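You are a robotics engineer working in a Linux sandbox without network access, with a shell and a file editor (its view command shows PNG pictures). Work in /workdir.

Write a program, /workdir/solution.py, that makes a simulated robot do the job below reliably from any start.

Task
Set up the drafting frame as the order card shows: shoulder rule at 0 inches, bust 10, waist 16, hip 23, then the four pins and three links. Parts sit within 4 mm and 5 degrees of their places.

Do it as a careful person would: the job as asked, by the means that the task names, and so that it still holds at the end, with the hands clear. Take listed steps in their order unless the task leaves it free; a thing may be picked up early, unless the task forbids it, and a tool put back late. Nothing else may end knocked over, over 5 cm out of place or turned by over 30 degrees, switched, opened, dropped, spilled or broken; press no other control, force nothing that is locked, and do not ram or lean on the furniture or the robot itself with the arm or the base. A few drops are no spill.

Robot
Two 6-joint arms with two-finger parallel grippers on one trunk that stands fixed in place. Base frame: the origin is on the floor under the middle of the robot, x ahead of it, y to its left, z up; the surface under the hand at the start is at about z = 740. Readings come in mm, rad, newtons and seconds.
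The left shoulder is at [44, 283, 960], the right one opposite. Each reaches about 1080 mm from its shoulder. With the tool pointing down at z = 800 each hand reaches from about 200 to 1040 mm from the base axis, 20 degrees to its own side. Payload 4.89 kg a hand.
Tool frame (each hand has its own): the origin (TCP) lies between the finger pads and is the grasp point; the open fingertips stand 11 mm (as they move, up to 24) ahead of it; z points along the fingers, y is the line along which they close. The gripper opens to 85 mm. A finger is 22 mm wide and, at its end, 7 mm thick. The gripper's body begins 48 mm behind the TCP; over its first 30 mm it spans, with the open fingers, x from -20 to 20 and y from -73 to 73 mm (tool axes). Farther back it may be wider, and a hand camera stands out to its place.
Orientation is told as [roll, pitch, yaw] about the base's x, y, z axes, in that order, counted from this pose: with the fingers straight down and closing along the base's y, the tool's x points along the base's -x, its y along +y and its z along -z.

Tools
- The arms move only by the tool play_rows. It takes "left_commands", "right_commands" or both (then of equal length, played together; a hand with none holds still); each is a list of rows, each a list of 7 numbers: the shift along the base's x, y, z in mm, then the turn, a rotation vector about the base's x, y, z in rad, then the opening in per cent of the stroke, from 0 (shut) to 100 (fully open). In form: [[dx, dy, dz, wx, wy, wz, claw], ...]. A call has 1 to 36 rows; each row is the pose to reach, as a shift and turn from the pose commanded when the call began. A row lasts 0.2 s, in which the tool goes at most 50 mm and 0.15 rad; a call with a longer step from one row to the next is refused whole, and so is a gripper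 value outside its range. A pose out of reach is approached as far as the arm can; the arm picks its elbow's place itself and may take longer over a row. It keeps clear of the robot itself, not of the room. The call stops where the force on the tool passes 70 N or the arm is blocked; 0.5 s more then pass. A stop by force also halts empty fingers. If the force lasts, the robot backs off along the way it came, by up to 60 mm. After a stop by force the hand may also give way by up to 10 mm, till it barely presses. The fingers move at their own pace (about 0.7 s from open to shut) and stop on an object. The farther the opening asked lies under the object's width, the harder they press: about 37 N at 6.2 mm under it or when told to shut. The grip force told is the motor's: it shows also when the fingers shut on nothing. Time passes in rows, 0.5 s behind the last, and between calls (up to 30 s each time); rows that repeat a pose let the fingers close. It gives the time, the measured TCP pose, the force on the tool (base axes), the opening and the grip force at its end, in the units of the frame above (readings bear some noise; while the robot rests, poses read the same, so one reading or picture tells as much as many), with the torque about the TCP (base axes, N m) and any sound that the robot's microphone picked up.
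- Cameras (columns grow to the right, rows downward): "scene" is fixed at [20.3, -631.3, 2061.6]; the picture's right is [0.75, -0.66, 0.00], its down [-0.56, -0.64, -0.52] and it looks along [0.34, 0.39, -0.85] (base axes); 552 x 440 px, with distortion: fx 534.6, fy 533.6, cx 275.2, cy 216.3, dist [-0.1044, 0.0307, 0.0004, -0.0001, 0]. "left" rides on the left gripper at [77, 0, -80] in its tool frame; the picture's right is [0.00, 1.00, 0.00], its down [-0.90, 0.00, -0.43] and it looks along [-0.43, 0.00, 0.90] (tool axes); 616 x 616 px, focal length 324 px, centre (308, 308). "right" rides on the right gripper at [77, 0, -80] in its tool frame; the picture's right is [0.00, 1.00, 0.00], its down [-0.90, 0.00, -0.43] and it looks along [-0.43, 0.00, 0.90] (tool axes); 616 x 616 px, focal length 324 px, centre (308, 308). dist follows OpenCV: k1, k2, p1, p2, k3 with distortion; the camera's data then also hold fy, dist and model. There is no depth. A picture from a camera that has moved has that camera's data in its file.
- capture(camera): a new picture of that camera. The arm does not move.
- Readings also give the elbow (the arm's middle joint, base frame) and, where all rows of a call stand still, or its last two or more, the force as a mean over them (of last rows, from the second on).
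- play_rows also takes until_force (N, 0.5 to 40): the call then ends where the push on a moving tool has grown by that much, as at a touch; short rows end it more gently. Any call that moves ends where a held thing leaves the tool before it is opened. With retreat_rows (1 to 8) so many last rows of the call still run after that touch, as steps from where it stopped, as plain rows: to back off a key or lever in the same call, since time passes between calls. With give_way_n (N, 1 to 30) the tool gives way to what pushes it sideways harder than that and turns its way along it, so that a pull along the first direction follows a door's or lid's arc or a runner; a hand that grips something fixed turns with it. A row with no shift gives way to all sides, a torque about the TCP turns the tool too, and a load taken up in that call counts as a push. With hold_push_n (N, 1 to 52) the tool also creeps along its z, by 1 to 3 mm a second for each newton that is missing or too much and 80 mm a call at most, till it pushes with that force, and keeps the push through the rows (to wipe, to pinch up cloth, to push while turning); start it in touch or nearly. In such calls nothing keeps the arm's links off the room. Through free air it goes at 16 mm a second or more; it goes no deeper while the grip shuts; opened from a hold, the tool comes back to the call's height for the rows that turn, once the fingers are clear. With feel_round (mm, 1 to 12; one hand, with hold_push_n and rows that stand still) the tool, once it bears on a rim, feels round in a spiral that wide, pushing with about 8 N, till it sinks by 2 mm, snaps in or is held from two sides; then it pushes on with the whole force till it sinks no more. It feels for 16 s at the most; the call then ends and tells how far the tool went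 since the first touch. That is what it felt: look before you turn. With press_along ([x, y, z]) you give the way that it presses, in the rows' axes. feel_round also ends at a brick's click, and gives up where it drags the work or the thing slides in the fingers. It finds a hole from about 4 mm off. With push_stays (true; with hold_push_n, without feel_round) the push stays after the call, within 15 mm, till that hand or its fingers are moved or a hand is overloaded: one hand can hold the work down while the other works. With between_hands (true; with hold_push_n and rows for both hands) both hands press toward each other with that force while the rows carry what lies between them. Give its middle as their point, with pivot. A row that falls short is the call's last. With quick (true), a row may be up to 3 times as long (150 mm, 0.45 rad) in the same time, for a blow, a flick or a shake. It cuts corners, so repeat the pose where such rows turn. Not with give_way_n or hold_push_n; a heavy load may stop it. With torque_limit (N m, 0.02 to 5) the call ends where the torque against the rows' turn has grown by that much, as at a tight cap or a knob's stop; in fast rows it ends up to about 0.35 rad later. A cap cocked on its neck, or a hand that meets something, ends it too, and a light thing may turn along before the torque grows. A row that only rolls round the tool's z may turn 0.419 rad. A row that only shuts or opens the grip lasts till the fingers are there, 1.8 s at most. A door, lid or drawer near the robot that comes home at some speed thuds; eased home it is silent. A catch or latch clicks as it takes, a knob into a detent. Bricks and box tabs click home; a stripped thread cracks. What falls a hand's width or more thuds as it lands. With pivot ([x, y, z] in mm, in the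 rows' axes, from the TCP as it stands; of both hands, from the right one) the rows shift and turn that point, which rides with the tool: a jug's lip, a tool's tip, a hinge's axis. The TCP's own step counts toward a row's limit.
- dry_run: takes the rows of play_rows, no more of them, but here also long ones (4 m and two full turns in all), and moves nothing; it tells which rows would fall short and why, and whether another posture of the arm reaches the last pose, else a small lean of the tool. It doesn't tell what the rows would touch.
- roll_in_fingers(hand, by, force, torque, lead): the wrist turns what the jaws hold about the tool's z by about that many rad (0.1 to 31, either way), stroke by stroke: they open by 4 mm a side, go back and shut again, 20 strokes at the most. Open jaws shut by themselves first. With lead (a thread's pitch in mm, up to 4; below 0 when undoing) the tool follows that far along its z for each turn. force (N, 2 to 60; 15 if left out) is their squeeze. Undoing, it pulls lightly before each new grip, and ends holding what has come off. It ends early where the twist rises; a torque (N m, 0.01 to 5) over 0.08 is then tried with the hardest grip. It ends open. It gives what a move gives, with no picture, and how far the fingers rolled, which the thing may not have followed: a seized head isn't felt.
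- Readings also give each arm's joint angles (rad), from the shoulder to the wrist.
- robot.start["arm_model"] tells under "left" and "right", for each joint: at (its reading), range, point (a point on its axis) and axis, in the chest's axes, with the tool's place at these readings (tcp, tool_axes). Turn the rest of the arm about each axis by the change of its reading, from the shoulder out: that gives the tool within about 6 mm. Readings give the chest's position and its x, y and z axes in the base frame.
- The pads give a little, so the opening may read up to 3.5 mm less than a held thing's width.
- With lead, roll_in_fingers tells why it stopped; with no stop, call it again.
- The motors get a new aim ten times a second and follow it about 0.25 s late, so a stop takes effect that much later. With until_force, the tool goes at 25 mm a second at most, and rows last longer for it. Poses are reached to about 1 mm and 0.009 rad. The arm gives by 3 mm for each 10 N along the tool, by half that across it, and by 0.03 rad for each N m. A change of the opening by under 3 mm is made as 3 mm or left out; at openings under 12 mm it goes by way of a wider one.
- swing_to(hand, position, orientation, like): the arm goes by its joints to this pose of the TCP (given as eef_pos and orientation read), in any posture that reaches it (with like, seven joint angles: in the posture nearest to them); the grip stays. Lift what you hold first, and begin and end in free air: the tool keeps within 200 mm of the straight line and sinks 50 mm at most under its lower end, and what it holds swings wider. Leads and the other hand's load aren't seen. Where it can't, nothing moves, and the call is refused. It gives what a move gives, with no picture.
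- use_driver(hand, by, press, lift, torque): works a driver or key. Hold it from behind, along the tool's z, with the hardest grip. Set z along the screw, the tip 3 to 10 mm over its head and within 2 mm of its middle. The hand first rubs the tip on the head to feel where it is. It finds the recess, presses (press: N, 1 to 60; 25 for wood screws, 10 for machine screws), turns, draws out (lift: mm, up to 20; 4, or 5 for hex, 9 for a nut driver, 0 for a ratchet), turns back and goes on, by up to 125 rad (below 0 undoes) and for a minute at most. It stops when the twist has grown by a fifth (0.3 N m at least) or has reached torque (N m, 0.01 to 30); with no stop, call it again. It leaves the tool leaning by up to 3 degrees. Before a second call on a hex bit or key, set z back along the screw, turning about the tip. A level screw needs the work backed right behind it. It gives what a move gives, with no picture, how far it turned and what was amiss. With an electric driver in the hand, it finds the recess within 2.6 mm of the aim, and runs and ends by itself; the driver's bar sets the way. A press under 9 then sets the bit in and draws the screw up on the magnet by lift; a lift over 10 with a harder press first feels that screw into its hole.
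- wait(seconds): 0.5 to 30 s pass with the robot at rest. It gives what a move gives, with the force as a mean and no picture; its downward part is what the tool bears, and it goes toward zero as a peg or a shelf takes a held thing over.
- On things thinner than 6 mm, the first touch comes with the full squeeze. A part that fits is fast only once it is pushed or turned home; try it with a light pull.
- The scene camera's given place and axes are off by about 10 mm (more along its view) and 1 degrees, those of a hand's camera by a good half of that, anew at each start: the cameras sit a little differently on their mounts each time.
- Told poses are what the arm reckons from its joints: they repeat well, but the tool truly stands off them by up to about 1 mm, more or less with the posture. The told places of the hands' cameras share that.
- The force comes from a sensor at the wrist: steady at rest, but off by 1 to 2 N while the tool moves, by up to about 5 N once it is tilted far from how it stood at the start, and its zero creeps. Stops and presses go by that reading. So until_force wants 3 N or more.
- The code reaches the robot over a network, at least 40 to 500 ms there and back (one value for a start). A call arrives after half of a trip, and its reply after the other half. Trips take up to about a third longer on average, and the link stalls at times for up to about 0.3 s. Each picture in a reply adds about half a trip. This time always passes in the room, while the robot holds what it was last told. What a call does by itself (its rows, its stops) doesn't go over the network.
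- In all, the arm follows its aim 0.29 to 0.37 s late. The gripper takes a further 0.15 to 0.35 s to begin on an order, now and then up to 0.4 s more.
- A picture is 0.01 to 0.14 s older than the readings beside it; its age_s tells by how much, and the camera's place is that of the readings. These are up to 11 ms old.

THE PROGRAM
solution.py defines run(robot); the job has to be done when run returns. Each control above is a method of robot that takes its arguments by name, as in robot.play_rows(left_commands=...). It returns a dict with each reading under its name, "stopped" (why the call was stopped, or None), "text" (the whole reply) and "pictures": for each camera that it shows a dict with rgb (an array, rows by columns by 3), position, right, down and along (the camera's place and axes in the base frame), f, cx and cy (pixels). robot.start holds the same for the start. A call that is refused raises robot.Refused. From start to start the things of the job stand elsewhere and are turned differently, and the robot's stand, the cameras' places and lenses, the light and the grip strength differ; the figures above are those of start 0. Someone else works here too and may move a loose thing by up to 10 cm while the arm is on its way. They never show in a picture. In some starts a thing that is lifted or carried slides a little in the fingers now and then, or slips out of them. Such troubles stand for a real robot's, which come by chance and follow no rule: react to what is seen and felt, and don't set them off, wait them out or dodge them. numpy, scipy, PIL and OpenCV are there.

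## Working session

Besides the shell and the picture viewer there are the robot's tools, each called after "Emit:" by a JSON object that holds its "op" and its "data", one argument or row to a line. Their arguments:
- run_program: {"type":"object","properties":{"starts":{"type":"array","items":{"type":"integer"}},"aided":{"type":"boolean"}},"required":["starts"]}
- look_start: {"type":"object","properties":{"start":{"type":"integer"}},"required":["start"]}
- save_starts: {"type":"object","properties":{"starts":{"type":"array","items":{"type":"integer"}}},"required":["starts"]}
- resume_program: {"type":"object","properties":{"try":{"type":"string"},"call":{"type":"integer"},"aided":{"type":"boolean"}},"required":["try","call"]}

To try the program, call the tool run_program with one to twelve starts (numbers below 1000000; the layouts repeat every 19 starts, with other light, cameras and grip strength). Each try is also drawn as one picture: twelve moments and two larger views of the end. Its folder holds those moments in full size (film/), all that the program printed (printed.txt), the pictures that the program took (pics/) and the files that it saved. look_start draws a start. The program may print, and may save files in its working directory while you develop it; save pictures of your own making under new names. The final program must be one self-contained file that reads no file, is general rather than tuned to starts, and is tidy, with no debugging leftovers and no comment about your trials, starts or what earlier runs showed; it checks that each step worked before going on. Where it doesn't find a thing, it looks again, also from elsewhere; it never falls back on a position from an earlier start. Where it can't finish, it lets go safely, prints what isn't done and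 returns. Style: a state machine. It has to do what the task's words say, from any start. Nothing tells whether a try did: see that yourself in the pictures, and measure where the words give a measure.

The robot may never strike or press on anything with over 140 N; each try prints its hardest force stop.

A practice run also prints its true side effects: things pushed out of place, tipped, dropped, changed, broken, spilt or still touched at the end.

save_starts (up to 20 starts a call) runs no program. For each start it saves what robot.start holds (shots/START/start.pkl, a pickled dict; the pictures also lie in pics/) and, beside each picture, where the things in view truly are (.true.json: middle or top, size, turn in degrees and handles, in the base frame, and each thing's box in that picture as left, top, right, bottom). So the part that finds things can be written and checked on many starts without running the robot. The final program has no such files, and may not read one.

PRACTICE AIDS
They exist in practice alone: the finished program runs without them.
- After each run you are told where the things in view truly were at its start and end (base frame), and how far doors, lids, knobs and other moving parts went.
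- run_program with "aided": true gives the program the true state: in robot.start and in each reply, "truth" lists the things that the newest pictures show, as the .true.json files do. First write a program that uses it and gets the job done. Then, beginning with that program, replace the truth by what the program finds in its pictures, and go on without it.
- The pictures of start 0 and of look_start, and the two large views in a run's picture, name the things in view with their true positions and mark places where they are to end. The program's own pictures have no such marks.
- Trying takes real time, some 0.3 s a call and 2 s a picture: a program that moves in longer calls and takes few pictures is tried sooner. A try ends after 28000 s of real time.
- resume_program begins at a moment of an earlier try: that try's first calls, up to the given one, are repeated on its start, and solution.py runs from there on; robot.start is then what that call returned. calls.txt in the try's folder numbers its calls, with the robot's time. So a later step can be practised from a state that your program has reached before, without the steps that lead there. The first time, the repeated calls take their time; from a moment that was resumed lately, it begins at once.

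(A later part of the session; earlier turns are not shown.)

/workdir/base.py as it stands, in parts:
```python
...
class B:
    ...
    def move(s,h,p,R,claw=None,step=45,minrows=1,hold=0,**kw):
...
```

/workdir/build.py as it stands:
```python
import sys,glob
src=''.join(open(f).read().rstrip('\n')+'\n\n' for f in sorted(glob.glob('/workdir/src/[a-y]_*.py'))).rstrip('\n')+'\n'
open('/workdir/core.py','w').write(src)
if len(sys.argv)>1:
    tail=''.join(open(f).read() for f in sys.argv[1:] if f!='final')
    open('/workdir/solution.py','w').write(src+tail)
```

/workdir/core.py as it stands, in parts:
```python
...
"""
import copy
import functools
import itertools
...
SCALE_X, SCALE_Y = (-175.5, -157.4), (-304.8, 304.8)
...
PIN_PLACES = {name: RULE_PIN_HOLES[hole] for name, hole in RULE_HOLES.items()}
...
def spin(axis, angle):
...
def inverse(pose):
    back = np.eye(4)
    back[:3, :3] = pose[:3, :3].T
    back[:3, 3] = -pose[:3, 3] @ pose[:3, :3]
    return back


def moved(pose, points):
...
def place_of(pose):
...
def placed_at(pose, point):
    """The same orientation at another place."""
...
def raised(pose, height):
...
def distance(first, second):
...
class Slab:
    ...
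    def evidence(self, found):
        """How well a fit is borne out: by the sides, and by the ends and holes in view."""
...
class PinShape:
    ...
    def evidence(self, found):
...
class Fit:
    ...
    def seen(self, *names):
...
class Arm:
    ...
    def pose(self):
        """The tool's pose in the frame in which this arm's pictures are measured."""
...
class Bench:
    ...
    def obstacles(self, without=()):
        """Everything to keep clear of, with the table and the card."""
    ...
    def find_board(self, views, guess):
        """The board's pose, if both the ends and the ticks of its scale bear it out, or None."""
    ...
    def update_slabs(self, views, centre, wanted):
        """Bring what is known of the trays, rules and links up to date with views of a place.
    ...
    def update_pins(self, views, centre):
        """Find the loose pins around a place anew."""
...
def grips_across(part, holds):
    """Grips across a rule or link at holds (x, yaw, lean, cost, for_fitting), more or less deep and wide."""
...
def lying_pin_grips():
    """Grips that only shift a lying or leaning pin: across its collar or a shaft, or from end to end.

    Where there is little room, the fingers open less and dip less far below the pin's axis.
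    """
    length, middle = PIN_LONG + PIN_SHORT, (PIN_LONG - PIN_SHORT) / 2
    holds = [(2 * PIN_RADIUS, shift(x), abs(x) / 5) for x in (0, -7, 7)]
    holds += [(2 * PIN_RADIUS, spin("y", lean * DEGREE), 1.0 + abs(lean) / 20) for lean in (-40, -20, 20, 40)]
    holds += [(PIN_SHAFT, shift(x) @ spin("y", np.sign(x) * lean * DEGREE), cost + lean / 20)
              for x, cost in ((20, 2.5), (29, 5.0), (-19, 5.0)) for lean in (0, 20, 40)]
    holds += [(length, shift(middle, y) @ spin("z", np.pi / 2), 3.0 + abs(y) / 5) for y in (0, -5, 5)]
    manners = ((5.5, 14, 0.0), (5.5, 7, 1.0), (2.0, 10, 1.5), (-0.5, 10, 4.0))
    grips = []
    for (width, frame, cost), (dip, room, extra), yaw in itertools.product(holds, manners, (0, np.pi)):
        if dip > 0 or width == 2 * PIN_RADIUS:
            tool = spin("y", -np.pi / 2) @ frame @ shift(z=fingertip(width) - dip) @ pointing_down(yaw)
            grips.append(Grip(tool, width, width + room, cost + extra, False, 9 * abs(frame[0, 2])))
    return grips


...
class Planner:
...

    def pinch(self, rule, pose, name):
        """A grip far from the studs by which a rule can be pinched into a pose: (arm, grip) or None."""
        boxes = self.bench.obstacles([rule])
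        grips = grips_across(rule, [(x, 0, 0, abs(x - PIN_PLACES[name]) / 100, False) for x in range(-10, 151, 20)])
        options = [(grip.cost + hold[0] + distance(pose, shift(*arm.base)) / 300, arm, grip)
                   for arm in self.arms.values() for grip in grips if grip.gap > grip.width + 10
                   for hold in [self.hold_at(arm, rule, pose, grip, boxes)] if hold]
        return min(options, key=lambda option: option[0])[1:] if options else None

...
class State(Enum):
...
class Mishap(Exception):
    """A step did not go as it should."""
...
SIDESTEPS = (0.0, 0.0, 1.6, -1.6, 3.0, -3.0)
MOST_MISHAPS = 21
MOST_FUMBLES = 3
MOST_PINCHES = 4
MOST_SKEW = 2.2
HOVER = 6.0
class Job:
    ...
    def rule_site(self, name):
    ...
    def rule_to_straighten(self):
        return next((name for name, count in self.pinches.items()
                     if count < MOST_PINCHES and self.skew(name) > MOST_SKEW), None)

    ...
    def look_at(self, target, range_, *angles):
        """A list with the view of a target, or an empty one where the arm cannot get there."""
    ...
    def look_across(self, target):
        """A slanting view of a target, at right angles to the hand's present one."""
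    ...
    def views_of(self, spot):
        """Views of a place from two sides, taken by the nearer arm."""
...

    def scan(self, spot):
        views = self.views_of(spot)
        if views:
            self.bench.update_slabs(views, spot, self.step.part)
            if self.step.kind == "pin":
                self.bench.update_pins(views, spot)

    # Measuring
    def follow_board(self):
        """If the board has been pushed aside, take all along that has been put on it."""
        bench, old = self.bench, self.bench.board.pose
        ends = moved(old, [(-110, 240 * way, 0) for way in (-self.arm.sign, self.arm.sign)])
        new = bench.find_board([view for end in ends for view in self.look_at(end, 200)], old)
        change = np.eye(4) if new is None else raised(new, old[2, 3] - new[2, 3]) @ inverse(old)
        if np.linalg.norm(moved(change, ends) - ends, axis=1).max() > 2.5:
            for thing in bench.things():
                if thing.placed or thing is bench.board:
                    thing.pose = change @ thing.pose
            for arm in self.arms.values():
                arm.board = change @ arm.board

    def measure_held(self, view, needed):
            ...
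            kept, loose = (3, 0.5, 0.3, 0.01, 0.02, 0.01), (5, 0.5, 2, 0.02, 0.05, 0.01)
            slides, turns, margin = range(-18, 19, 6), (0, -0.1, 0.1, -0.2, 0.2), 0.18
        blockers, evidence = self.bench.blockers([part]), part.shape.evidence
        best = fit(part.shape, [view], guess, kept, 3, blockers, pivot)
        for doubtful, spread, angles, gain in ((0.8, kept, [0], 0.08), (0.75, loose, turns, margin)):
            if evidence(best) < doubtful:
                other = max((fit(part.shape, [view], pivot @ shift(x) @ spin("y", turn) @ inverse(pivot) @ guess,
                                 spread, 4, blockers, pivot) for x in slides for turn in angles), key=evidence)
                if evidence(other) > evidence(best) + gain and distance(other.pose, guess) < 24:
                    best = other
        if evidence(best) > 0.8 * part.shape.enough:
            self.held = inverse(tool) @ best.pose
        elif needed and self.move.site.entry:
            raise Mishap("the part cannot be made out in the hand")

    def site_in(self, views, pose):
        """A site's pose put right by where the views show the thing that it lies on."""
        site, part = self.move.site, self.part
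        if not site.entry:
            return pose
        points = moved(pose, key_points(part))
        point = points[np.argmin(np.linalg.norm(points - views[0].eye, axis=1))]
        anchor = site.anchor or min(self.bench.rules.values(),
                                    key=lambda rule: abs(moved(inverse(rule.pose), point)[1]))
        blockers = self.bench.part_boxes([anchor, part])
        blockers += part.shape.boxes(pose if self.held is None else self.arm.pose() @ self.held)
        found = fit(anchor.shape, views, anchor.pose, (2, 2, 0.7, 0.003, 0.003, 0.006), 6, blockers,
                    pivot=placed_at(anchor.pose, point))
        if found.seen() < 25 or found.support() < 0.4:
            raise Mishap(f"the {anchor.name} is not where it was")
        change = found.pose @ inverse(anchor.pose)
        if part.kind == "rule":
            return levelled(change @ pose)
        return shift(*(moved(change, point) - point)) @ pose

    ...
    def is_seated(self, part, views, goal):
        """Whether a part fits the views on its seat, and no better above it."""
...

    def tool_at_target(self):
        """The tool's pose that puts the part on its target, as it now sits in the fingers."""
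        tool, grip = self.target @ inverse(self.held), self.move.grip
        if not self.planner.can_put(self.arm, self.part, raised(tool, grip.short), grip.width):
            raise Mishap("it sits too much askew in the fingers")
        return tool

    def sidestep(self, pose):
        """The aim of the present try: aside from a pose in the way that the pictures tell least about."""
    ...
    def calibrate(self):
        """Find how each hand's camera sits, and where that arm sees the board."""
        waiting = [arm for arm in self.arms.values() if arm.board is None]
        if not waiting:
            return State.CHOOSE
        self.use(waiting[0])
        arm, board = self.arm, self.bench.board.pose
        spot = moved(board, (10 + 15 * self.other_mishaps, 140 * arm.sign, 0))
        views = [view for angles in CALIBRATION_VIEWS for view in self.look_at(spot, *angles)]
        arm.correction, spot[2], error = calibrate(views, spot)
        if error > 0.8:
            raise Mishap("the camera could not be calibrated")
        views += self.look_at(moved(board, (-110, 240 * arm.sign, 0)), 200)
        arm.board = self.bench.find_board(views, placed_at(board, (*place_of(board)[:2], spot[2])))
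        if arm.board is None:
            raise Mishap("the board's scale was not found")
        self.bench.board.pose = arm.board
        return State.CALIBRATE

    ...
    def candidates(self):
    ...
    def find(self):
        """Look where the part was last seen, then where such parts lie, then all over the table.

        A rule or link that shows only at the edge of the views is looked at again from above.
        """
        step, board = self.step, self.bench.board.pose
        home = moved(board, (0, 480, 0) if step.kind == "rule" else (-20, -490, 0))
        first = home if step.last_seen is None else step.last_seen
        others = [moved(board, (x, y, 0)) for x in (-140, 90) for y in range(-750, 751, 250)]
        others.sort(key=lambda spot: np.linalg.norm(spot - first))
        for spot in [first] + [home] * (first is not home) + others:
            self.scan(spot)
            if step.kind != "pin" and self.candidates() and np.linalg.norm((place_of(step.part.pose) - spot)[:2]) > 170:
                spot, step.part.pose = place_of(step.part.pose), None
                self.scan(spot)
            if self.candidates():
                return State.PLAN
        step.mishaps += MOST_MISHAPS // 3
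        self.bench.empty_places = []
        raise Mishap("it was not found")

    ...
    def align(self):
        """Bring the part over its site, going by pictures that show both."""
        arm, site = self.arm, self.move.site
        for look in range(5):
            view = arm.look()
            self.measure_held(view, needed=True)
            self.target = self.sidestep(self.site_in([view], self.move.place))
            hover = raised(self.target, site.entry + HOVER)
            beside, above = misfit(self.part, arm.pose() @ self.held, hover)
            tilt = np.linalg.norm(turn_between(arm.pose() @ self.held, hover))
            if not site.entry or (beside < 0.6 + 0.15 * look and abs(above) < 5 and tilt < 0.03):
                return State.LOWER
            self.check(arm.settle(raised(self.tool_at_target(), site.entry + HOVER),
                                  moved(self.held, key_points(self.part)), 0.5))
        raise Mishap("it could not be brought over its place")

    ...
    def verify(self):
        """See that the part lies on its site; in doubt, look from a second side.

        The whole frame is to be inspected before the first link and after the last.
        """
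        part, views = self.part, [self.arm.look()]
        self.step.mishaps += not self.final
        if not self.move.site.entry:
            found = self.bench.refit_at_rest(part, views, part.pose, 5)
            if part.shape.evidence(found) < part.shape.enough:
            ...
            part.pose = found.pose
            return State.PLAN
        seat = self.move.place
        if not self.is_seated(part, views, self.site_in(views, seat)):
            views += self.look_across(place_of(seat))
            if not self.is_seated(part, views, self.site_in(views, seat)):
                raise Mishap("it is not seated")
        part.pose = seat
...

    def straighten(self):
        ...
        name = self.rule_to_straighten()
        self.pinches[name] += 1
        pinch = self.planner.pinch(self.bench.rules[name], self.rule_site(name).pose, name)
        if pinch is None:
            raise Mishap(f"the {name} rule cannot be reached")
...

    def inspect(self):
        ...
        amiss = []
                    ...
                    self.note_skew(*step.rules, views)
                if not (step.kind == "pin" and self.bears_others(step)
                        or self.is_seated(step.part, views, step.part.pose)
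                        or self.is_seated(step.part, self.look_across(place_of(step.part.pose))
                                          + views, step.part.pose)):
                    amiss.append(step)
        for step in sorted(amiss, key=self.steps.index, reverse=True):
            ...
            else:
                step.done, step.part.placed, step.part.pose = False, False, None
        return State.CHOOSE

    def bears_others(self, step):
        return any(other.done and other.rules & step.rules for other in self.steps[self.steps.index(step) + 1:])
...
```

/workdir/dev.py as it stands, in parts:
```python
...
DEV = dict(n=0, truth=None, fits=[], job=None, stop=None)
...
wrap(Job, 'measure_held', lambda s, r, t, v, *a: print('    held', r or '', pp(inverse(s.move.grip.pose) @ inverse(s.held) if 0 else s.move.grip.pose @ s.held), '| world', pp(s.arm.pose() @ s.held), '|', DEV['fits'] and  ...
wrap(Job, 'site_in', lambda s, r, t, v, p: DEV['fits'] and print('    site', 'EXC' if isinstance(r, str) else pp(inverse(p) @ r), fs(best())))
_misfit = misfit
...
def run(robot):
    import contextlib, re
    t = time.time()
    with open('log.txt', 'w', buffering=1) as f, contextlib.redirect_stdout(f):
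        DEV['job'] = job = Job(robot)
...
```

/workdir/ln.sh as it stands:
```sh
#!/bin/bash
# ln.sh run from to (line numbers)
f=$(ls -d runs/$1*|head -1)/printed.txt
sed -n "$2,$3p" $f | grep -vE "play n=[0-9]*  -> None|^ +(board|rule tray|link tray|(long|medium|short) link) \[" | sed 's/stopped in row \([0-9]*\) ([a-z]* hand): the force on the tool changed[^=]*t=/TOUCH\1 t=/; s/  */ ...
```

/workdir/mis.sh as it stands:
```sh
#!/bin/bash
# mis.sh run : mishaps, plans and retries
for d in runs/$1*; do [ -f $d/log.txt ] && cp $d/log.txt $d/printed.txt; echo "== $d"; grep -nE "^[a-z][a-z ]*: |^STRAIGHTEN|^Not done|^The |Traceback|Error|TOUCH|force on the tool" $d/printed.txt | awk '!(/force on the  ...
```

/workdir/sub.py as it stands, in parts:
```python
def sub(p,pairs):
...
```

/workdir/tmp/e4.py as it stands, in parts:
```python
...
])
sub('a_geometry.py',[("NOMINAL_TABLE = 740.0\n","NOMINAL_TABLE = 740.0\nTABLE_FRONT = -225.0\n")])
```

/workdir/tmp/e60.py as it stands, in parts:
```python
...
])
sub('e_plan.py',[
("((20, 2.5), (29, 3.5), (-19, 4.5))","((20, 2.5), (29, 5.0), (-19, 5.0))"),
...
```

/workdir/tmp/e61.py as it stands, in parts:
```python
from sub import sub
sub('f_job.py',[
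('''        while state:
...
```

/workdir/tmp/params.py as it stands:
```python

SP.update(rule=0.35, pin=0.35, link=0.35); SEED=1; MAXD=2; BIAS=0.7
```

```bash
cd /workdir && W=200 ./ln.sh 018_start116 1003 1072 | grep -v "^ *site\|view" | awk '!/refit/ || /pin/'; echo ...;  W=200 ./ln.sh 018_start116 2060 2102 | grep -v "^ *site\|view" 
```

```text
 pin [678 -229.7 771.9] r[-1.5 23.5 178.7] [-0.4 -0.02 0.92] T [674, -231, 780] turn 151.0 tilt 23
PLAN waist pin t=846
INSPECT waist pin t=846
 skew waist 1.9
 misfit [1.19 0.1 ] [0.8 0.3 0.1] r[0 0 -0.2]
 skew hip 0.5
 misfit [1.37 0.05] [-0.5 0.4 0.1] r[0 0 -0.3]
 skew shoulder 2.8
 misfit [2.84 0 ] [2.8 -0.1 -0.1] r[0 0 -0]
 skew bust 0.6
 misfit [1.13 0 ] [1.1 -0.1 -0.1] r[0 0 0.1]
 refit pin [678.8 359.1 769.7] r[0 0 3.9] collar:70/0.80 inner:57/0.93 shaft:21/0.71 tip:7/0.86 T [680, 359, 776] turn 32.0 tilt 0
 refit pin [678.6 359.4 768.4] r[-0.7 1.9 3.9] collar:53/0.77 inner:59/0.97 shaft:18/0.89 tip:9/0.56 T [680, 359, 776] turn 32.0 tilt 0
 refit pin [678.7 359.4 779.9] r[-0.4 0.2 3.9] collar:73/0.58 inner:60/0.58 shaft:18/0.11 tip:2/0.50 T [680, 359, 776] turn 32.0 tilt 0
 misfit [2.55 -0.04] [2.5 -0.4 0 ] r[0 0 0]
 refit pin [679.1 359.5 769.7] r[0 0 3.9] collar:114/0.75 inner:87/0.87 shaft:29/0.79 tip:9/0.67 T [680, 359, 776] turn 32.0 tilt 0
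 refit pin [679 359.4 768.8] r[-0.1 0.5 3.9] collar:114/0.76 inner:88/0.95 shaft:27/0.85 tip:10/0.70 T [680, 359, 776] turn 32.0 tilt 0
 refit pin [679 359.7 779.7] r[0 -0.1 3.9] collar:119/0.52 inner:90/0.56 shaft:28/0.21 tip:4/1.00 T [680, 359, 776] turn 32.0 tilt 0
 misfit [2.78 -0.1 ] [2.8 -0.1 -0.1] r[0 0 -0]
 refit pin [742 106.1 769.8] r[0 0 3] collar:47/0.60 inner:46/0.93 shaft:12/0.83 tip:5/1.00 T [741, 105, 776] turn -106.0 tilt 0
 refit pin [742.2 105.7 768.8] r[-0.9 -0.1 3 ] collar:47/0.55 inner:45/0.93 shaft:11/0.82 tip:5/0.80 T [741, 105, 776] turn -106.0 tilt 0
 refit pin [741.8 105.4 777 ] r[-1.2 0.7 3 ] collar:51/0.55 inner:48/0.58 shaft:12/0.50 tip:6/0.33 T [741, 105, 776] turn -106.0 tilt 0
 misfit [1.23 -0.02] [0.8 0.9 0 ] r[0 0 0]
CHOOSE t=873
PLAN shoulder pin t=873
 plan 0.3s pin cost 1.6 left grip [-0.6 0 21.8] r[180 15 180] gap 32 pick [680.4 -228.5 771.6] r[1.5 -23.5 -0.7] place [676.3 359.4 769.8] r[0 0 3.9] entry 9.0
APPROACH shoulder pin t=873
 refit pin [679.8 -230.4 771.3] r[-1.5 23.5 179.3] collar:43/0.30 inner:35/1.00 shaft:16/1.00 tip:9/0.67 T [674, -231, 780] turn 151.0 tilt 23
GRASP shoulder pin t=878
 play n=11 {'until_force': 6} -> None t=882 tcp [670.5 -230.1 790.4] err [0 0.7 -0.7] [1 0 1] F [-1 -2 -0.3] gap 32.4
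 held [0.5 -0.2 1.1] r[0.1 0 0 ] | world [679.8 -230 797.9] r[1.7 -23.5 -0.7] | collar:13/1.00 inner:34/1.00 shaft:37/0.92 tip:21/0.57 1/0.87 T [674, -231, 806] turn 151.0 tilt 23
CARRY shoulder pin t=885
 play n=23 -> stopped in row 23 (left hand): the force on the tool passed its limit at 70 N (the readings are from after the stop); the commanded pose is now the measured one t=891 tcp [676.6 360.7 81
shoulder pin: stopped in row 23 (left hand): the force on the tool passed its limit at 70 N (the readings are from after the stop); the commanded pose is now the measured one
RECOVER shoulder pin t=891
 play n=26 {'until_force': 5} -> TOUCH8 t=898 tcp [670.8 -231.3 794 ] err [0.2 -0.5 78.9] [5 -15 4] F [-2.2 -1.1 0.5] gap 15.6
FIND shoulder pin t=902
...
 held [-0.1 0.1 -0.4] r[0.2 0.7 0.2] | world [732.2 -226.8 785.8] r[0 -0.2 122.7] | collar:4/0.75 inner:4/1.00 tip:4/1.00 1/0.92 T [731, -227, 793] turn -116.0 tilt 0
 misfit [0.62 0.3 ] [0.6 -0.1 0.3] r[0 -0.2 0 ]
LOWER hip pin t=1543
 play n=8 {'until_force': 6} -> None t=1545 tcp [743.2 -244 797.4] err [-0.3 0.7 1.6] [5 4 1] F [1.1 -0.6 5.3] gap 6.0
 held [-7 0.2 -2.2] r[0.2 20.2 0.2] | world [735.5 -232.4 767.9] r[0.1 19.2 122.7] | collar:4/0.00 inner:4/0.75 tip:4/1.00 19/1.00 T [731, -227, 777] turn -116.0 tilt 0
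 misfit [10.76 -1.77] [-6 0.1 -2.6] r[0.1 19.2 0 ]
ALIGN hip pin t=1547
 held [-7 0.1 -2.2] r[0.2 20.2 0.2] | world [735.9 -232.5 783.7] r[0.1 19.4 122.7] | inner:7/1.00 tip:8/0.62 1/0.81 T [731, -227, 792] turn -116.0 tilt 0
 misfit [11.14 -1.11] [-6.3 -0.3 -1.9] r[0.1 19.4 0 ]
 held [-6.9 0.1 -2.2] r[0.2 20.2 0.2] | world [732.2 -227 786 ] r[-0.1 -0.3 122.5] | inner:7/1.00 tip:8/0.62 1/0.81 T [730, -224, 796] turn -118.0 tilt 20
 misfit [0.69 0.65] [0.6 -0.1 0.6] r[-0.1 -0.3 -0.2]
LOWER hip pin t=1550
 play n=9 {'until_force': 6} -> TOUCH9 t=1553 tcp [744.7 -246.8 797.3] err [0.1 -0.1 5.9] [5 2 -2] F [1.7 -0.4 3.2] gap 6.0
 held [-6.8 0 -2.1] r[0.2 20.2 0.2] | world [732.3 -226.9 774.3] r[-0.1 -0.3 122.6] | inner:7/1.00 tip:4/1.00 1/1.00 T [730, -224, 785] turn -118.0 tilt 21
 misfit [0.71 3.99] [0.6 -0.3 4 ] r[-0.1 -0.3 -0.1]
RELEASE hip pin t=1553
VERIFY hip pin t=1557
 refit pin [730.5 -226.2 770.3] r[0 0 122.7] collar:57/0.18 inner:37/0.32 shaft:14/0.21 tip:8/0.00 T [735, -243, 772] turn -145.0 tilt 90
 refit pin [730.7 -226.8 773.3] r[0.2 -0.8 122.7] collar:58/0.14 inner:38/0.39 shaft:12/0.17 tip:7/0.14 T [735, -243, 772] turn -145.0 tilt 90
 refit pin [730.3 -227.1 782.1] r[0.1 -0.7 122.7] collar:59/0.22 inner:38/0.53 shaft:16/0.12 tip:9/0.00 T [735, -243, 772] turn -145.0 tilt 90
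 misfit [1.31 0.02] [0.9 -1 0 ] r[0 0 -0]
 refit pin [731.6 -225.7 769.9] r[0 0 122.7] collar:105/0.11 inner:68/0.32 shaft:23/0.09 tip:11/0.00 T [735, -243, 772] turn -145.0 tilt 90
 refit pin [730.8 -226.2 772.8] r[-1.6 -1.9 122.7] collar:104/0.14 inner:69/0.42 shaft:20/0.10 tip:9/0.22 T [735, -243, 772] turn -145.0 tilt 90
 refit pin [730.8 -226.1 777.9] r[-0.2 2.5 122.7] collar:103/0.19 inner:72/0.35 shaft:24/0.12 tip:13/0.23 T [735, -243, 772] turn -145.0 tilt 90
 misfit [0.42 7.96] [0.8 0.5 8 ] r[-0.2 2.5 0 ]
hip pin: it is not seated
RECOVER hip pin t=1562
```

```bash
cd /workdir && cat > tmp/e62.py <<'EOF'
from sub import sub
sub('a_geometry.py',[
('''    back = np.eye(4)
    back[:3, :3] = pose[:3, :3].T
    back[:3, 3] = -pose[:3, 3] @ pose[:3, :3]
    return back
''','''    return np.linalg.inv(pose)
'''),
])
sub('e_plan.py',[
("((20, 2.5), (29, 5.0), (-19, 5.0))","((20, 2.5), (-19, 5.0))"),
('''    def pinch(self, rule, pose, name):
        """A grip far from the studs by which a rule can be pinched into a pose: (arm, grip) or None."""
        boxes = self.bench.obstacles([rule])
        grips = grips_across(rule, [(x, 0, 0, abs(x - PIN_PLACES[name]) / 100, False) for x in range(-10, 151, 20)])
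''','''    def pinch(self, rule, pose, place):
        """A grip near a place along a rule by which it can be pinched into a pose: (arm, grip) or None."""
        boxes = self.bench.obstacles([rule])
        grips = grips_across(rule, [(x, 0, 0, abs(x - place) / 100, False) for x in range(-10, 151, 20)])
'''),
])
sub('f_job.py',[
('''MOST_MISHAPS = 21
MOST_FUMBLES = 3
MOST_PINCHES = 4
''','''# How far from its pin a rule is pinched in each try to straighten it.
PINCH_PLACES = (0.0, -45.0, 45.0, -90.0)
MOST_MISHAPS = 21
MOST_FUMBLES = 3
'''),
("if count < MOST_PINCHES and","if count < len(PINCH_PLACES) and"),
('''        self.pinches[name] += 1
        pinch = self.planner.pinch(self.bench.rules[name], self.rule_site(name).pose, name)
''','''        place = PIN_PLACES[name] + PINCH_PLACES[self.pinches[name]]
        self.pinches[name] += 1
        pinch = self.planner.pinch(self.bench.rules[name], self.rule_site(name).pose, place)
'''),
('''    def scan(self, spot):
        views = self.views_of(spot)
        if views:
            self.bench.update_slabs(views, spot, self.step.part)
            if self.step.kind == "pin":
                self.bench.update_pins(views, spot)
''','''    def views_of_scale(self, board):
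        """Views of both ends of the board's scale, the arm's own end last."""
        ends = moved(board, [(-110, 240 * way, 0) for way in (-self.arm.sign, self.arm.sign)])
        return [view for end in ends for view in self.look_at(end, 200)]

    def scan(self, spot, step):
        """Look around a place for the part that a step needs."""
        views = self.views_of(spot)
        if views:
            self.bench.update_slabs(views, spot, step.part)
            if step.kind == "pin":
                self.bench.update_pins(views, spot)
'''),
('''        ends = moved(old, [(-110, 240 * way, 0) for way in (-self.arm.sign, self.arm.sign)])
        new = bench.find_board([view for end in ends for view in self.look_at(end, 200)], old)
        change = np.eye(4) if new is None else raised(new, old[2, 3] - new[2, 3]) @ inverse(old)
        if np.linalg.norm(moved(change, ends) - ends, axis=1).max() > 2.5:
''','''        new = bench.find_board(self.views_of_scale(old), old)
        change = np.eye(4) if new is None else raised(new, old[2, 3] - new[2, 3]) @ inverse(old)
        ends = moved(old, [(0, y, 0) for y in SCALE_Y])
        if np.linalg.norm(moved(change, ends) - ends, axis=1).max() > 2.5:
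'''),
('''                if evidence(other) > evidence(best) + gain and distance(other.pose, guess) < 24:
''','''                if evidence(other) > evidence(best) + gain and other.seen() > 30 and distance(other.pose, guess) < 24:
'''),
('''    def site_in(self, views, pose):
        """A site's pose put right by where the views show the thing that it lies on."""
        site, part = self.move.site, self.part
''','''    def site_in(self, views, part, site, pose):
        """A part's pose on a site, put right by where the views show the thing that the site lies on."""
'''),
('''    def tool_at_target(self):
''','''    def is_still_seated(self, step, views):
        """Whether the part of a step that is done lies on its site; a rule may well be seen without the scale."""
        goal = step.part.pose
        if step.kind != "rule":
            with contextlib.suppress(Mishap):
                goal = self.site_in(views, step.part, step.site(), goal)
        return self.is_seated(step.part, views, goal)

    def tool_at_target(self):
'''),
('''        views += self.look_at(moved(board, (-110, 240 * arm.sign, 0)), 200)
        arm.board = self.bench.find_board(views, placed_at(board, (*place_of(board)[:2], spot[2])))
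        if arm.board is None:
            raise Mishap("the board's scale was not found")
        self.bench.board.pose = arm.board
''','''        ends = self.views_of_scale(board)
        rough = self.bench.find_board(views + ends, placed_at(board, (*place_of(board)[:2], spot[2])))
        if rough is None:
            raise Mishap("the board's scale was not found")
        fine = self.bench.find_board(ends, rough)
        self.bench.board.pose = arm.board = rough if fine is None else raised(fine, rough[2, 3] - fine[2, 3])
'''),
('''            self.scan(spot)
            if step.kind != "pin" and self.candidates() and np.linalg.norm((place_of(step.part.pose) - spot)[:2]) > 170:
                spot, step.part.pose = place_of(step.part.pose), None
                self.scan(spot)
''','''            self.scan(spot, step)
            if step.kind != "pin" and self.candidates() and np.linalg.norm((place_of(step.part.pose) - spot)[:2]) > 170:
                spot, step.part.pose = place_of(step.part.pose), None
                self.scan(spot, step)
'''),
("self.sidestep(self.site_in([view], self.move.place))","self.sidestep(self.site_in([view], self.part, site, self.move.place))"),
('''        seat = self.move.place
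        if not self.is_seated(part, views, self.site_in(views, seat)):
            views += self.look_across(place_of(seat))
            if not self.is_seated(part, views, self.site_in(views, seat)):
''','''        site, seat = self.move.site, self.move.place
        if not self.is_seated(part, views, self.site_in(views, part, site, seat)):
            views += self.look_across(place_of(seat))
            if not self.is_seated(part, views, self.site_in(views, part, site, seat)):
'''),
('''                if not (step.kind == "pin" and self.bears_others(step)
                        or self.is_seated(step.part, views, step.part.pose)
                        or self.is_seated(step.part, self.look_across(place_of(step.part.pose))
                                          + views, step.part.pose)):
''','''                if not (step.kind == "pin" and self.bears_others(step) or self.is_still_seated(step, views)
                        or self.is_still_seated(step, self.look_across(place_of(step.part.pose)) + views)):
'''),
('''                step.done, step.part.placed, step.part.pose = False, False, None
        return State.CHOOSE
''','''                step.done, step.part.placed, step.part.pose = False, False, None
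                self.scan(step.last_seen, step)
        return State.CHOOSE
'''),
])
sub('a_geometry.py',[("import copy\n","import contextlib\nimport copy\n")])
s=open('dev.py').read()
s=s.replace("lambda s, r, t, v, p: DEV['fits']","lambda s, r, t, v, part, site, p: DEV['fits']")
open('dev.py','w').write(s)
EOF
PYTHONPATH=. python3 tmp/e62.py; python3 build.py; sed -n '/^class Fit/,$p' src/b_vision.py; python3 -c "
import core,timeit,numpy as np
p=core.spin('z',1.)
print(timeit.timeit(lambda:core.inverse(p),number=10000)*100,'us')"
```

```text
class Fit:
    """A fitted pose, with the name of each edge point in view and whether the pictures bear it out."""

    def __init__(self, pose, names, hits):
        self.pose, self.names, self.hits = pose, names, hits

    def hits_on(self, names):
        return self.hits[np.isin(self.names, names)] if names else self.hits

    def seen(self, *names):
        return len(self.hits_on(names))

    def support(self, *names):
        return self.hits_on(names).sum() / max(self.seen(*names), 1)

    def merit(self):
        return int(self.hits.sum() - (~self.hits).sum())


def fit(shape, views, guess, spread, reach, blockers=(), pivot=None):
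    """Fit a shape's edges to the views.

    spread: how far off the guess may be, along and about the axes of the pivot frame.
    reach: how far off the edges may lie at first.
    """
    pivot = guess if pivot is None else pivot
    within = inverse(pivot) @ guess
    pose, step, stiffness = guess, np.zeros(6), 1 / np.square(spread)
    reaches = [reach * 0.55 ** k for k in range(8) if reach * 0.55 ** k > 1.0] + [1.0, 1.0]
    for reach in reaches:
        traced = [(view, traces) for view in views
                  for traces in [trace_edges(shape, pose, view, reach, blockers)] if traces]
        for share in (1.5, 0.9, 0.6):
            normal, gradient = np.diag(stiffness), stiffness * step
            for view, traces in traced:
                error, pixels, depth = edge_errors(traces, pose, view)
                cut = share * np.maximum(reach * traces.scale, 2.5)
                weight = traces.found * np.clip(1 - (error / cut) ** 2, 0, 1) ** 2
                inward = -np.sum(traces.normals * (pixels - view.centre), axis=1)
                pull = np.column_stack([view.focal * traces.normals, inward]) / depth[:, None]
                pull = pull @ view.pose[:3, :3].T @ pivot[:3, :3]
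                lever = moved(inverse(pivot) @ pose, traces.points) - step[:3]
                rows = np.hstack([pull, np.cross(lever, pull)])
                normal = normal + rows.T @ (rows * weight[:, None])
                gradient = gradient + rows.T @ (weight * error)
            step = step - np.linalg.solve(normal, gradient)
            pose = pivot @ twist(step) @ within
    names, hits = [np.array([], str)], [np.array([], bool)]
    for view, traces in traced:
        names.append(traces.names)
        hits.append(traces.found & (np.abs(edge_errors(traces, pose, view)[0]) < np.maximum(0.6 * traces.scale, 1.1)))
    return Fit(pose, np.concatenate(names), np.concatenate(hits))

3.539924799770233 us
```

```bash
cd /workdir && python3 build.py dev.py stress.py tmp/params.py && python3 -c "import solution" && tail -2 runs/018_start116/printed.txt
```

```text
Not done: short link
real 2313.4163324832916 cpu 356.902865492
```

Emit:
{"op": "run_program", "data": {
  "starts": [117],
  "aided": true
}}

```text
start 117: the program ran to its end; ended at 789 s after 452 calls; force stops 0; side effects: none; picture: runs/019_start117/film.png
truly, at the start (base frame, mm): drafting board middle [707.0, 0.0, 754.0], turned -89.0 degrees; white shoulder rule middle [724.0, 451.0, 757.0], turned -89.0 degrees; width pin middle [577.0, -591.0, 748.0], turned 1.0 degrees; yellow bust rule middle [698.0, 597.0, 757.0], turned 84.0 degrees; width pin middle [640.0, -521.0, 768.0], turned 90.0 degrees; green waist rule middle [725.0, 389.0, 757.0], turned -89.0 degrees; width pin middle [732.0, -591.0, 761.0], turned 12.0 degrees; blue hip rule middle [722.0, 513.0, 757.0], turned -89.0 degrees; width pin middle [814.0, -588.0, 748.0], turned -179.0 degrees;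 long link middle [700.0, -375.0, 760.0], turned 0.0 degrees; short link middle [700.0, -425.0, 760.0], turned 0.0 degrees; medium link middle [700.0, -475.0, 760.0], turned 0.0 degrees; link board middle [700.0, -453.0, 748.0], turned -90.0 degrees; rule board middle [723.0, 482.0, 746.0], turned -89.0 degrees
truly, at the end (base frame, mm): drafting board middle [707.0, 0.0, 754.0], turned -89.0 degrees; white shoulder rule middle [709.0, 291.0, 759.0], turned -89.0 degrees; yellow bust rule middle [714.0, 38.0, 759.0], turned -89.0 degrees; width pin middle [784.0, 293.0, 776.0], turned 159.0 degrees; green waist rule middle [717.0, -114.0, 759.0], turned -89.0 degrees; width pin middle [840.0, 40.0, 776.0], turned 56.0 degrees; blue hip rule middle [720.0, -292.0, 759.0], turned -89.0 degrees; long link middle [812.0, 166.0, 778.0], turned 103.0 degrees; short link middle [815.0, -36.0, 787.0], turned 72.0 degrees; medium link middle [831.0, -201.0, 778.0], turned -66.0 degrees
drop: hip rule at y -278
hip rule: DROPPED
drop: shoulder pin at y 146
shoulder pin: DROPPED
drop: bust pin at y -504
bust pin: DROPPED
drop: waist pin at y -550
waist pin: DROPPED
The drafting frame is set up.
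```

```bash
cd /workdir; ./mis.sh 019 >/dev/null; grep "^    board \[" runs/019_start117/printed.txt | sed 's/  */ /g' | cut -c1-100; cat > tmp/insp.py <<'EOF'
import re,glob,sys,numpy as np
# misfits and evidence in INSPECT
out={}
for f in sorted(sum((glob.glob('runs/%s*/printed.txt'%p) for p in sys.argv[1:]),[])):
    st=None; last=None; n=0
    for i,l in enumerate(open(f)):
        m=re.match(r'([A-Z]+) ',l)
        if m: st=m[1]; n=0
        if st!='INSPECT': continue
        m=re.match(r'\s+refit (\w+ )?(rule|pin|link)',l)
        if m: last=m[2]
        if '[view' in l:
            n+=1
            if n==7: print('extra views',f,i)
        m=re.match(r'\s+misfit \[\s*(\S+)\s+(\S+?)\s*\]',l)
        if m: out.setdefault(last,[]).append((float(m[1]),abs(float(m[2]))))
for k,v in out.items(): print(k,len(v),np.percentile(v,(50,90,99,100),axis=0).T.round(1).tolist())
EOF
python3 tmp/insp.py 019; python3 tmp/insp.py 017
```

```text
 board [707.5 0. 754. ] r[0. 0. 1.1] TRUE [707.0, 0.0, 754.0] turn -89.0 tilt 0
 board [707.2 -0.2 754.1] r[0. 0. 1.] TRUE [707.0, 0.0, 754.0] turn -89.0 tilt 0
 board [706.9 -0.3 753.8] r[0. 0. 1.1] TRUE [707.0, 0.0, 754.0] turn -89.0 tilt 0
 board [706.8 -0.2 753.8] r[0. 0. 1.1] TRUE [707.0, 0.0, 754.0] turn -89.0 tilt 0
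 board [707.4 -0.1 754. ] r[0. 0. 1.1] TRUE [707.0, 0.0, 754.0] turn -89.0 tilt 0
 board [707.3 -0.2 754. ] r[0. 0. 1.1] TRUE [707.0, 0.0, 754.0] turn -89.0 tilt 0
 board [707.3 -0.3 753.8] r[0. 0. 1.] TRUE [707.0, 0.0, 754.0] turn -89.0 tilt 0
 board [707.2 -0.4 753.2] r[0. 0. 1.] TRUE [707.0, 0.0, 754.0] turn -89.0 tilt 0
 board [707.3 -0.1 754.1] r[0. 0. 1.] TRUE [707.0, 0.0, 754.0] turn -89.0 tilt 0
 board [707.2 -0.3 754. ] r[0. 0. 1.] TRUE [707.0, 0.0, 754.0] turn -89.0 tilt 0
rule 23 [[0.6, 1.2, 1.3, 1.3], [0.1, 0.1, 0.1, 0.1]]
pin 7 [[0.4, 0.5, 0.5, 0.5], [0.0, 0.0, 0.0, 0.0]]
link 3 [[0.4, 0.7, 0.7, 0.7], [1.3, 3.1, 3.5, 3.6]]
rule 109 [[0.8, 1.4, 2.1, 2.1], [0.0, 0.2, 2.1, 2.6]]
pin 32 [[0.6, 1.6, 1.9, 1.9], [0.0, 0.1, 1.0, 1.1]]
```

Emit:
{"op": "run_program", "data": {
  "starts": [118,119,120,121,122,123,124],
  "aided": true
}}

```text
start 118: the program ran to its end; ended at 914 s after 527 calls; force stops 0; side effects: none; picture: runs/020_start118/film.png
truly, at the start (base frame, mm): drafting board middle [672.0, -38.0, 754.0], turned -89.0 degrees; white shoulder rule middle [681.0, 400.0, 757.0], turned -89.0 degrees; width pin middle [503.0, -557.0, 768.0], turned 88.0 degrees; yellow bust rule middle [678.0, 524.0, 757.0], turned -89.0 degrees; width pin middle [517.0, -605.0, 761.0], turned -145.0 degrees; green waist rule middle [682.0, 338.0, 757.0], turned -89.0 degrees; width pin middle [604.0, -611.0, 761.0], turned 89.0 degrees; blue hip rule middle [680.0, 462.0, 757.0], turned -89.0 degrees; width pin middle [813.0, -605.0, 761.0], turned -154.0 degrees; long link middle [629.0, -416.0, 760.0], turned -2.0 degrees; short link middle [627.0, -466.0, 760.0], turned -2.0 degrees; medium link middle [625.0, -516.0, 760.0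], turned -2.0 degrees; link board middle [626.0, -494.0, 748.0], turned -92.0 degrees; rule board middle [680.0, 431.0, 746.0], turned -89.0 degrees
truly, at the end (base frame, mm): drafting board middle [672.0, -38.0, 754.0], turned -89.0 degrees; white shoulder rule middle [677.0, 253.0, 759.0], turned -90.0 degrees; width pin middle [752.0, 252.0, 776.0], turned 150.0 degrees; yellow bust rule middle [679.0, -1.0, 759.0], turned -89.0 degrees; width pin middle [755.0, -154.0, 776.0], turned -40.0 degrees; green waist rule middle [680.0, -154.0, 759.0], turned -90.0 degrees; width pin middle [805.0, 0.0, 776.0], turned 180.0 degrees; blue hip rule middle [682.0, -331.0, 759.0], turned -90.0 degrees; long link middle [779.0, 126.0, 778.0], turned 102.0 degrees; short link middle [780.0, -76.0, 787.0], turned 72.0 degrees; medium link middle [794.0, -242.0, 778.0], turned -66.0 degrees; link board middle [626.0, -494.0, 748.0], turned -92.0 degrees; rule board middle [680.0, 431.0, 746.0], turned -89.0 degrees
solution.py:2448: UserWarning: Gimbal lock detected. Setting third angle to zero since it is not possible to uniquely determine all angles.
  try: after(self, r, time.process_time() - t, *a)
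drop: hip rule at y 412
hip rule: DROPPED
drop: hip rule at y 28
hip rule: DROPPED
drop: bust pin at y -568
bust pin: DROPPED
hip pin: it is no longer where it was
drop: long link at y -363
long link: DROPPED
drop: long link at y -128
long link: DROPPED
drop: medium link at y -278
medium link: DROPPED
drop: medium link at y -266
medium link: DROPPED
drop: short link at y -330
short link: DROPPED
The drafting frame is set up.

start 119: the program ran to its end; ended at 678 s after 407 calls; force stops 0; side effects: none; picture: runs/020_start119/film.png
truly, at the start (base frame, mm): drafting board middle [713.0, -39.0, 754.0], turned -90.0 degrees; white shoulder rule middle [718.0, 402.0, 757.0], turned -90.0 degrees; width pin middle [588.0, -562.0, 768.0], turned 91.0 degrees; yellow bust rule middle [718.0, 526.0, 757.0], turned -90.0 degrees; width pin middle [666.0, -610.0, 761.0], turned 7.0 degrees; green waist rule middle [718.0, 340.0, 757.0], turned -90.0 degrees; width pin middle [722.0, -608.0, 761.0], turned 31.0 degrees; blue hip rule middle [718.0, 464.0, 757.0], turned -90.0 degrees; width pin middle [800.0, -611.0, 761.0], turned -75.0 degrees; long link middle [705.0, -414.0, 760.0], turned 1.0 degrees; short link middle [706.0, -464.0, 760.0], turned 1.0 degrees; medium link middle [707.0, -514.0, 760.0], turned 1.0 degrees; link board middle [707.0, -492.0, 748.0], turned -89.0 degrees
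truly, at the end (base frame, mm): drafting board middle [713.0, -39.0, 754.0], turned -90.0 degrees; white shoulder rule middle [719.0, 253.0, 759.0], turned -89.0 degrees; width pin middle [794.0, 254.0, 776.0], turned 166.0 degrees; yellow bust rule middle [721.0, -1.0, 759.0], turned -90.0 degrees; green waist rule middle [722.0, -153.0, 759.0], turned -89.0 degrees; blue hip rule middle [723.0, -331.0, 759.0], turned -89.0 degrees; width pin middle [846.0, 0.0, 776.0], turned 16.0 degrees; long link middle [820.0, 127.0, 778.0], turned 102.0 degrees; short link middle [821.0, -76.0, 787.0], turned 72.0 degrees; medium link middle [836.0, -241.0, 778.0], turned -66.0 degrees; link board middle [707.0, -492.0, 748.0], turned -89.0 degrees
drop: bust rule at y 566
bust rule: DROPPED
drop: waist rule at y -99
waist rule: DROPPED
drop: hip rule at y 295
hip rule: DROPPED
drop: hip pin at y -326
hip pin: DROPPED
drop: long link at y 4
long link: DROPPED
The drafting frame is set up.

start 120: the program ran to its end; ended at 856 s after 628 calls; force stops 0; side effects: none; picture: runs/020_start120/film.png
truly, at the start (base frame, mm): drafting board middle [708.0, -107.0, 754.0], turned -89.0 degrees; white shoulder rule middle [716.0, 346.0, 757.0], turned -92.0 degrees; width pin middle [580.0, -621.0, 768.0], turned 90.0 degrees; yellow bust rule middle [720.0, 470.0, 757.0], turned -92.0 degrees; width pin middle [640.0, -621.0, 768.0], turned 90.0 degrees; green waist rule middle [714.0, 284.0, 757.0], turned -92.0 degrees; width pin middle [724.0, -660.0, 761.0], turned -40.0 degrees; blue hip rule middle [718.0, 408.0, 757.0], turned -92.0 degrees; width pin middle [760.0, -621.0, 768.0], turned 90.0 degrees; long link middle [700.0, -475.0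, 760.0], turned 0.0 degrees; short link middle [659.0, -526.0, 760.0], turned 179.0 degrees; medium link middle [700.0, -575.0, 760.0], turned 0.0 degrees; link board middle [700.0, -553.0, 748.0], turned -90.0 degrees
truly, at the end (base frame, mm): drafting board middle [708.0, -107.0, 754.0], turned -89.0 degrees; white shoulder rule middle [714.0, 185.0, 759.0], turned -89.0 degrees; yellow bust rule middle [716.0, -69.0, 759.0], turned -90.0 degrees; green waist rule middle [717.0, -222.0, 759.0], turned -90.0 degrees; width pin middle [870.0, -398.0, 776.0], turned 167.0 degrees; blue hip rule middle [719.0, -399.0, 759.0], turned -89.0 degrees; width pin middle [791.0, -221.0, 776.0], turned 120.0 degrees; long link middle [815.0, 59.0, 778.0], turned 102.0 degrees; short link middle [659.0, -526.0, 760.0], turned 179.0 degrees; medium link middle [759.0, -147.0, 768.0], turned 91.0 degrees; link board middle [700.0, -553.0, 748.0], turned -90.0 degrees
solution.py:2448: UserWarning: Gimbal lock detected. Setting third angle to zero since it is not possible to uniquely determine all angles.
  try: after(self, r, time.process_time() - t, *a)
drop: bust pin at y -422
bust pin: DROPPED
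drop: medium link at y -256
medium link: DROPPED
Not done: medium link, short link

start 121: the program ran to its end; ended at 1328 s after 570 calls; force stops 0; side effects: none; picture: runs/020_start121/film.png
truly, at the start (base frame, mm): drafting board middle [652.0, 54.0, 754.0], turned -89.0 degrees; white shoulder rule middle [668.0, 502.0, 757.0], turned -90.0 degrees; width pin middle [556.0, -547.0, 748.0], turned 180.0 degrees; yellow bust rule middle [668.0, 626.0, 757.0], turned -90.0 degrees; width pin middle [593.0, -511.0, 761.0], turned 135.0 degrees; green waist rule middle [713.0, 422.0, 757.0], turned -89.0 degrees; width pin middle [650.0, -471.0, 768.0], turned 90.0 degrees; blue hip rule middle [668.0, 564.0, 757.0], turned -90.0 degrees; width pin middle [695.0, -508.0, 761.0], turned 21.0 degrees; long link middle [650.0, -325.0, 760.0], turned 0.0 degrees; short link middle [650.0, -375.0, 760.0], turned 0.0 degrees; medium link middle [650.0, -425.0, 760.0], turned 0.0 degrees; link board middle [650.0, -403.0, 748.0], turned -90.0 degrees; rule board middle [668.0, 533.0, 746.0], turned -90.0 degrees
truly, at the end (base frame, mm): drafting board middle [652.0, 54.0, 754.0], turned -89.0 degrees; white shoulder rule middle [655.0, 346.0, 759.0], turned -89.0 degrees; yellow bust rule middle [659.0, 91.0, 759.0], turned -89.0 degrees; width pin middle [785.0, 92.0, 776.0], turned -104.0 degrees; green waist rule middle [661.0, -61.0, 759.0], turned -89.0 degrees; width pin middle [729.0, 347.0, 776.0], turned 149.0 degrees; blue hip rule middle [665.0, -239.0, 759.0], turned -89.0 degrees; long link middle [757.0, 219.0, 778.0], turned -77.0 degrees; short link middle [761.0, 16.0, 787.0], turned 72.0 degrees; medium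 link middle [776.0, -149.0, 778.0], turned -66.0 degrees; rule board middle [668.0, 533.0, 746.0], turned -90.0 degrees; link board middle [650.0, -403.0, 748.0], turned -90.0 degrees
drop: bust rule at y 53
bust rule: DROPPED
drop: waist pin at y -130
waist pin: DROPPED
drop: waist pin at y -537
waist pin: DROPPED
waist pin: it is no longer where it was
waist pin: the link tray is not where it was
drop: medium link at y -347
medium link: DROPPED
drop: medium link at y -305
medium link: DROPPED
short link: (right hand): the held thing left the tool
short link: (right hand): the held thing left the tool
drop: short link at y -232
short link: DROPPED
The drafting frame is set up.

start 122: the program ran to its end; ended at 596 s after 357 calls; force stops 0; side effects: none; picture: runs/020_start122/film.png
truly, at the start (base frame, mm): drafting board middle [663.0, -50.0, 754.0], turned -87.0 degrees; white shoulder rule middle [668.0, 402.0, 757.0], turned -90.0 degrees; width pin middle [500.0, -653.0, 748.0], turned 0.0 degrees; yellow bust rule middle [668.0, 526.0, 757.0], turned -90.0 degrees; width pin middle [644.0, -611.0, 761.0], turned -147.0 degrees; green waist rule middle [668.0, 340.0, 757.0], turned -90.0 degrees; width pin middle [650.0, -571.0, 768.0], turned 90.0 degrees; blue hip rule middle [668.0, 464.0, 757.0], turned -90.0 degrees; width pin middle [710.0, -571.0, 768.0], turned 90.0 degrees; long link middle [650.0, -425.0, 760.0], turned 0.0 degrees; short link middle [650.0, -475.0, 760.0], turned 0.0 degrees; medium link middle [650.0, -525.0, 760.0], turned 0.0 degrees; link board middle [650.0, -503.0, 748.0], turned -90.0 degrees; rule board middle [668.0, 433.0, 746.0], turned -90.0 degrees
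truly, at the end (base frame, mm): drafting board middle [663.0, -50.0, 754.0], turned -87.0 degrees; white shoulder rule middle [658.0, 242.0, 759.0], turned -87.0 degrees; yellow bust rule middle [670.0, -12.0, 759.0], turned -87.0 degrees; green waist rule middle [676.0, -165.0, 759.0], turned -88.0 degrees; blue hip rule middle [685.0, -341.0, 759.0], turned -87.0 degrees; long link middle [763.0, 119.0, 778.0], turned 104.0 degrees; short link middle [773.0, -83.0, 787.0], turned 75.0 degrees; medium link middle [794.0, -247.0, 778.0], turned -64.0 degrees; link board middle [646.0, -504.0, 748.0], turned -90.0 degrees; rule board middle [668.0, 433.0, 746.0], turned -90.0 degrees
drop: hip rule at y 334
hip rule: DROPPED
long link: it is no longer where it was
nudge: long link right tip [109.  -1.   5.] by [-60.   1.   0.] [ 629.5 -446.4  761.8] r[-
The drafting frame is set up.

start 123: the program ran to its end; ended at 1394 s after 775 calls; force stops 0; side effects: none; picture: runs/020_start123/film.png
truly, at the start (base frame, mm): drafting board middle [766.0, 13.0, 754.0], turned -90.0 degrees; white shoulder rule middle [768.0, 452.0, 757.0], turned -90.0 degrees; width pin middle [630.0, -521.0, 768.0], turned 90.0 degrees; yellow bust rule middle [768.0, 576.0, 757.0], turned -90.0 degrees; width pin middle [690.0, -521.0, 768.0], turned 90.0 degrees; green waist rule middle [768.0, 390.0, 757.0], turned -90.0 degrees; width pin middle [761.0, -561.0, 761.0], turned -142.0 degrees; blue hip rule middle [768.0, 514.0, 757.0], turned -90.0 degrees; width pin middle [899.0, -561.0, 761.0], turned 7.0 degrees; long link middle [777.0, -369.0, 760.0], turned -7.0 degrees; short link middle [750.0, -425.0, 760.0], turned 0.0 degrees; medium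 link middle [750.0, -475.0, 760.0], turned 0.0 degrees; link board middle [750.0, -453.0, 748.0], turned -90.0 degrees
truly, at the end (base frame, mm): drafting board middle [766.0, 13.0, 754.0], turned -90.0 degrees; white shoulder rule middle [774.0, 305.0, 759.0], turned -90.0 degrees; yellow bust rule middle [774.0, 51.0, 759.0], turned -90.0 degrees; width pin middle [849.0, 305.0, 776.0], turned 151.0 degrees; green waist rule middle [773.0, -102.0, 759.0], turned -90.0 degrees; width pin middle [899.0, 51.0, 776.0], turned -22.0 degrees; blue hip rule middle [773.0, -280.0, 759.0], turned -90.0 degrees; long link middle [875.0, 178.0, 778.0], turned 101.0 degrees; short link middle [874.0, -26.0, 787.0], turned -108.0 degrees; medium link middle [886.0, -193.0, 778.0], turned -67.0 degrees
drop: shoulder rule at y 366
shoulder rule: DROPPED
drop: bust rule at y 563
bust rule: DROPPED
drop: bust rule at y 374
bust rule: DROPPED
drop: hip rule at y 245
hip rule: DROPPED
drop: shoulder pin at y -534
shoulder pin: DROPPED
drop: shoulder pin at y -299
shoulder pin: DROPPED
drop: bust pin at y -294
bust pin: DROPPED
drop: bust pin at y -468
bust pin: DROPPED
waist pin: it is no longer where it was
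waist pin: the part cannot be made out in the hand
nudge: pin right tip [-30.   0.  -4.] by [210.  -1.   0.] [ 748.4 -342.7  748.1] r[  1.   
hip pin: the part cannot be made out in the hand
drop: hip pin at y -306
hip pin: DROPPED
drop: hip pin at y -293
hip pin: DROPPED
drop: long link at y 56
long link: DROPPED
drop: medium link at y -488
medium link: DROPPED
The drafting frame is set up.

start 124: the program ran to its end; ended at 840 s after 461 calls; force stops 0; side effects: none; picture: runs/020_start124/film.png
truly, at the start (base frame, mm): drafting board middle [670.0, 17.0, 754.0], turned -90.0 degrees; white shoulder rule middle [668.0, 452.0, 757.0], turned -90.0 degrees; width pin middle [463.0, -495.0, 748.0], turned 84.0 degrees; yellow bust rule middle [668.0, 576.0, 757.0], turned -90.0 degrees; width pin middle [621.0, -595.0, 748.0], turned -179.0 degrees; green waist rule middle [668.0, 390.0, 757.0], turned -90.0 degrees; width pin middle [679.0, -515.0, 768.0], turned 87.0 degrees; blue hip rule middle [668.0, 514.0, 757.0], turned -90.0 degrees; width pin middle [739.0, -518.0, 768.0], turned 87.0 degrees; long link middle [687.0, -369.0, 760.0], turned -3.0 degrees; short link middle [684.0, -419.0, 760.0], turned -3.0 degrees; medium link middle [682.0, -469.0, 760.0], turned -3.0 degrees; link board middle [683.0, -447.0, 748.0], turned -93.0 degrees; rule board middle [668.0, 483.0, 746.0], turned -90.0 degrees
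truly, at the end (base frame, mm): drafting board middle [670.0, 17.0, 754.0], turned -90.0 degrees; white shoulder rule middle [678.0, 309.0, 759.0], turned -90.0 degrees; width pin middle [828.0, -274.0, 776.0], turned -45.0 degrees; yellow bust rule middle [677.0, 56.0, 759.0], turned -90.0 degrees; width pin middle [752.0, -97.0, 776.0], turned -122.0 degrees; green waist rule middle [677.0, -97.0, 759.0], turned -90.0 degrees; width pin middle [803.0, 57.0, 776.0], turned 134.0 degrees; blue hip rule middle [677.0, -275.0, 759.0], turned -90.0 degrees; long link middle [778.0, 183.0, 778.0], turned 101.0 degrees; short link middle [777.0, -20.0, 787.0], turned 72.0 degrees; medium link middle [790.0, -186.0, 778.0], turned -67.0 degrees; rule board middle [668.0, 483.0, 746.0], turned -90.0 degrees; link board middle [683.0, -447.0, 748.0], turned -93.0 degrees
drop: hip rule at y 363
hip rule: DROPPED
drop: waist pin at y -557
waist pin: DROPPED
drop: hip pin at y -292
hip pin: DROPPED
drop: hip pin at y -293
hip pin: DROPPED
drop: medium link at y -459
medium link: DROPPED
The drafting frame is set up.
```

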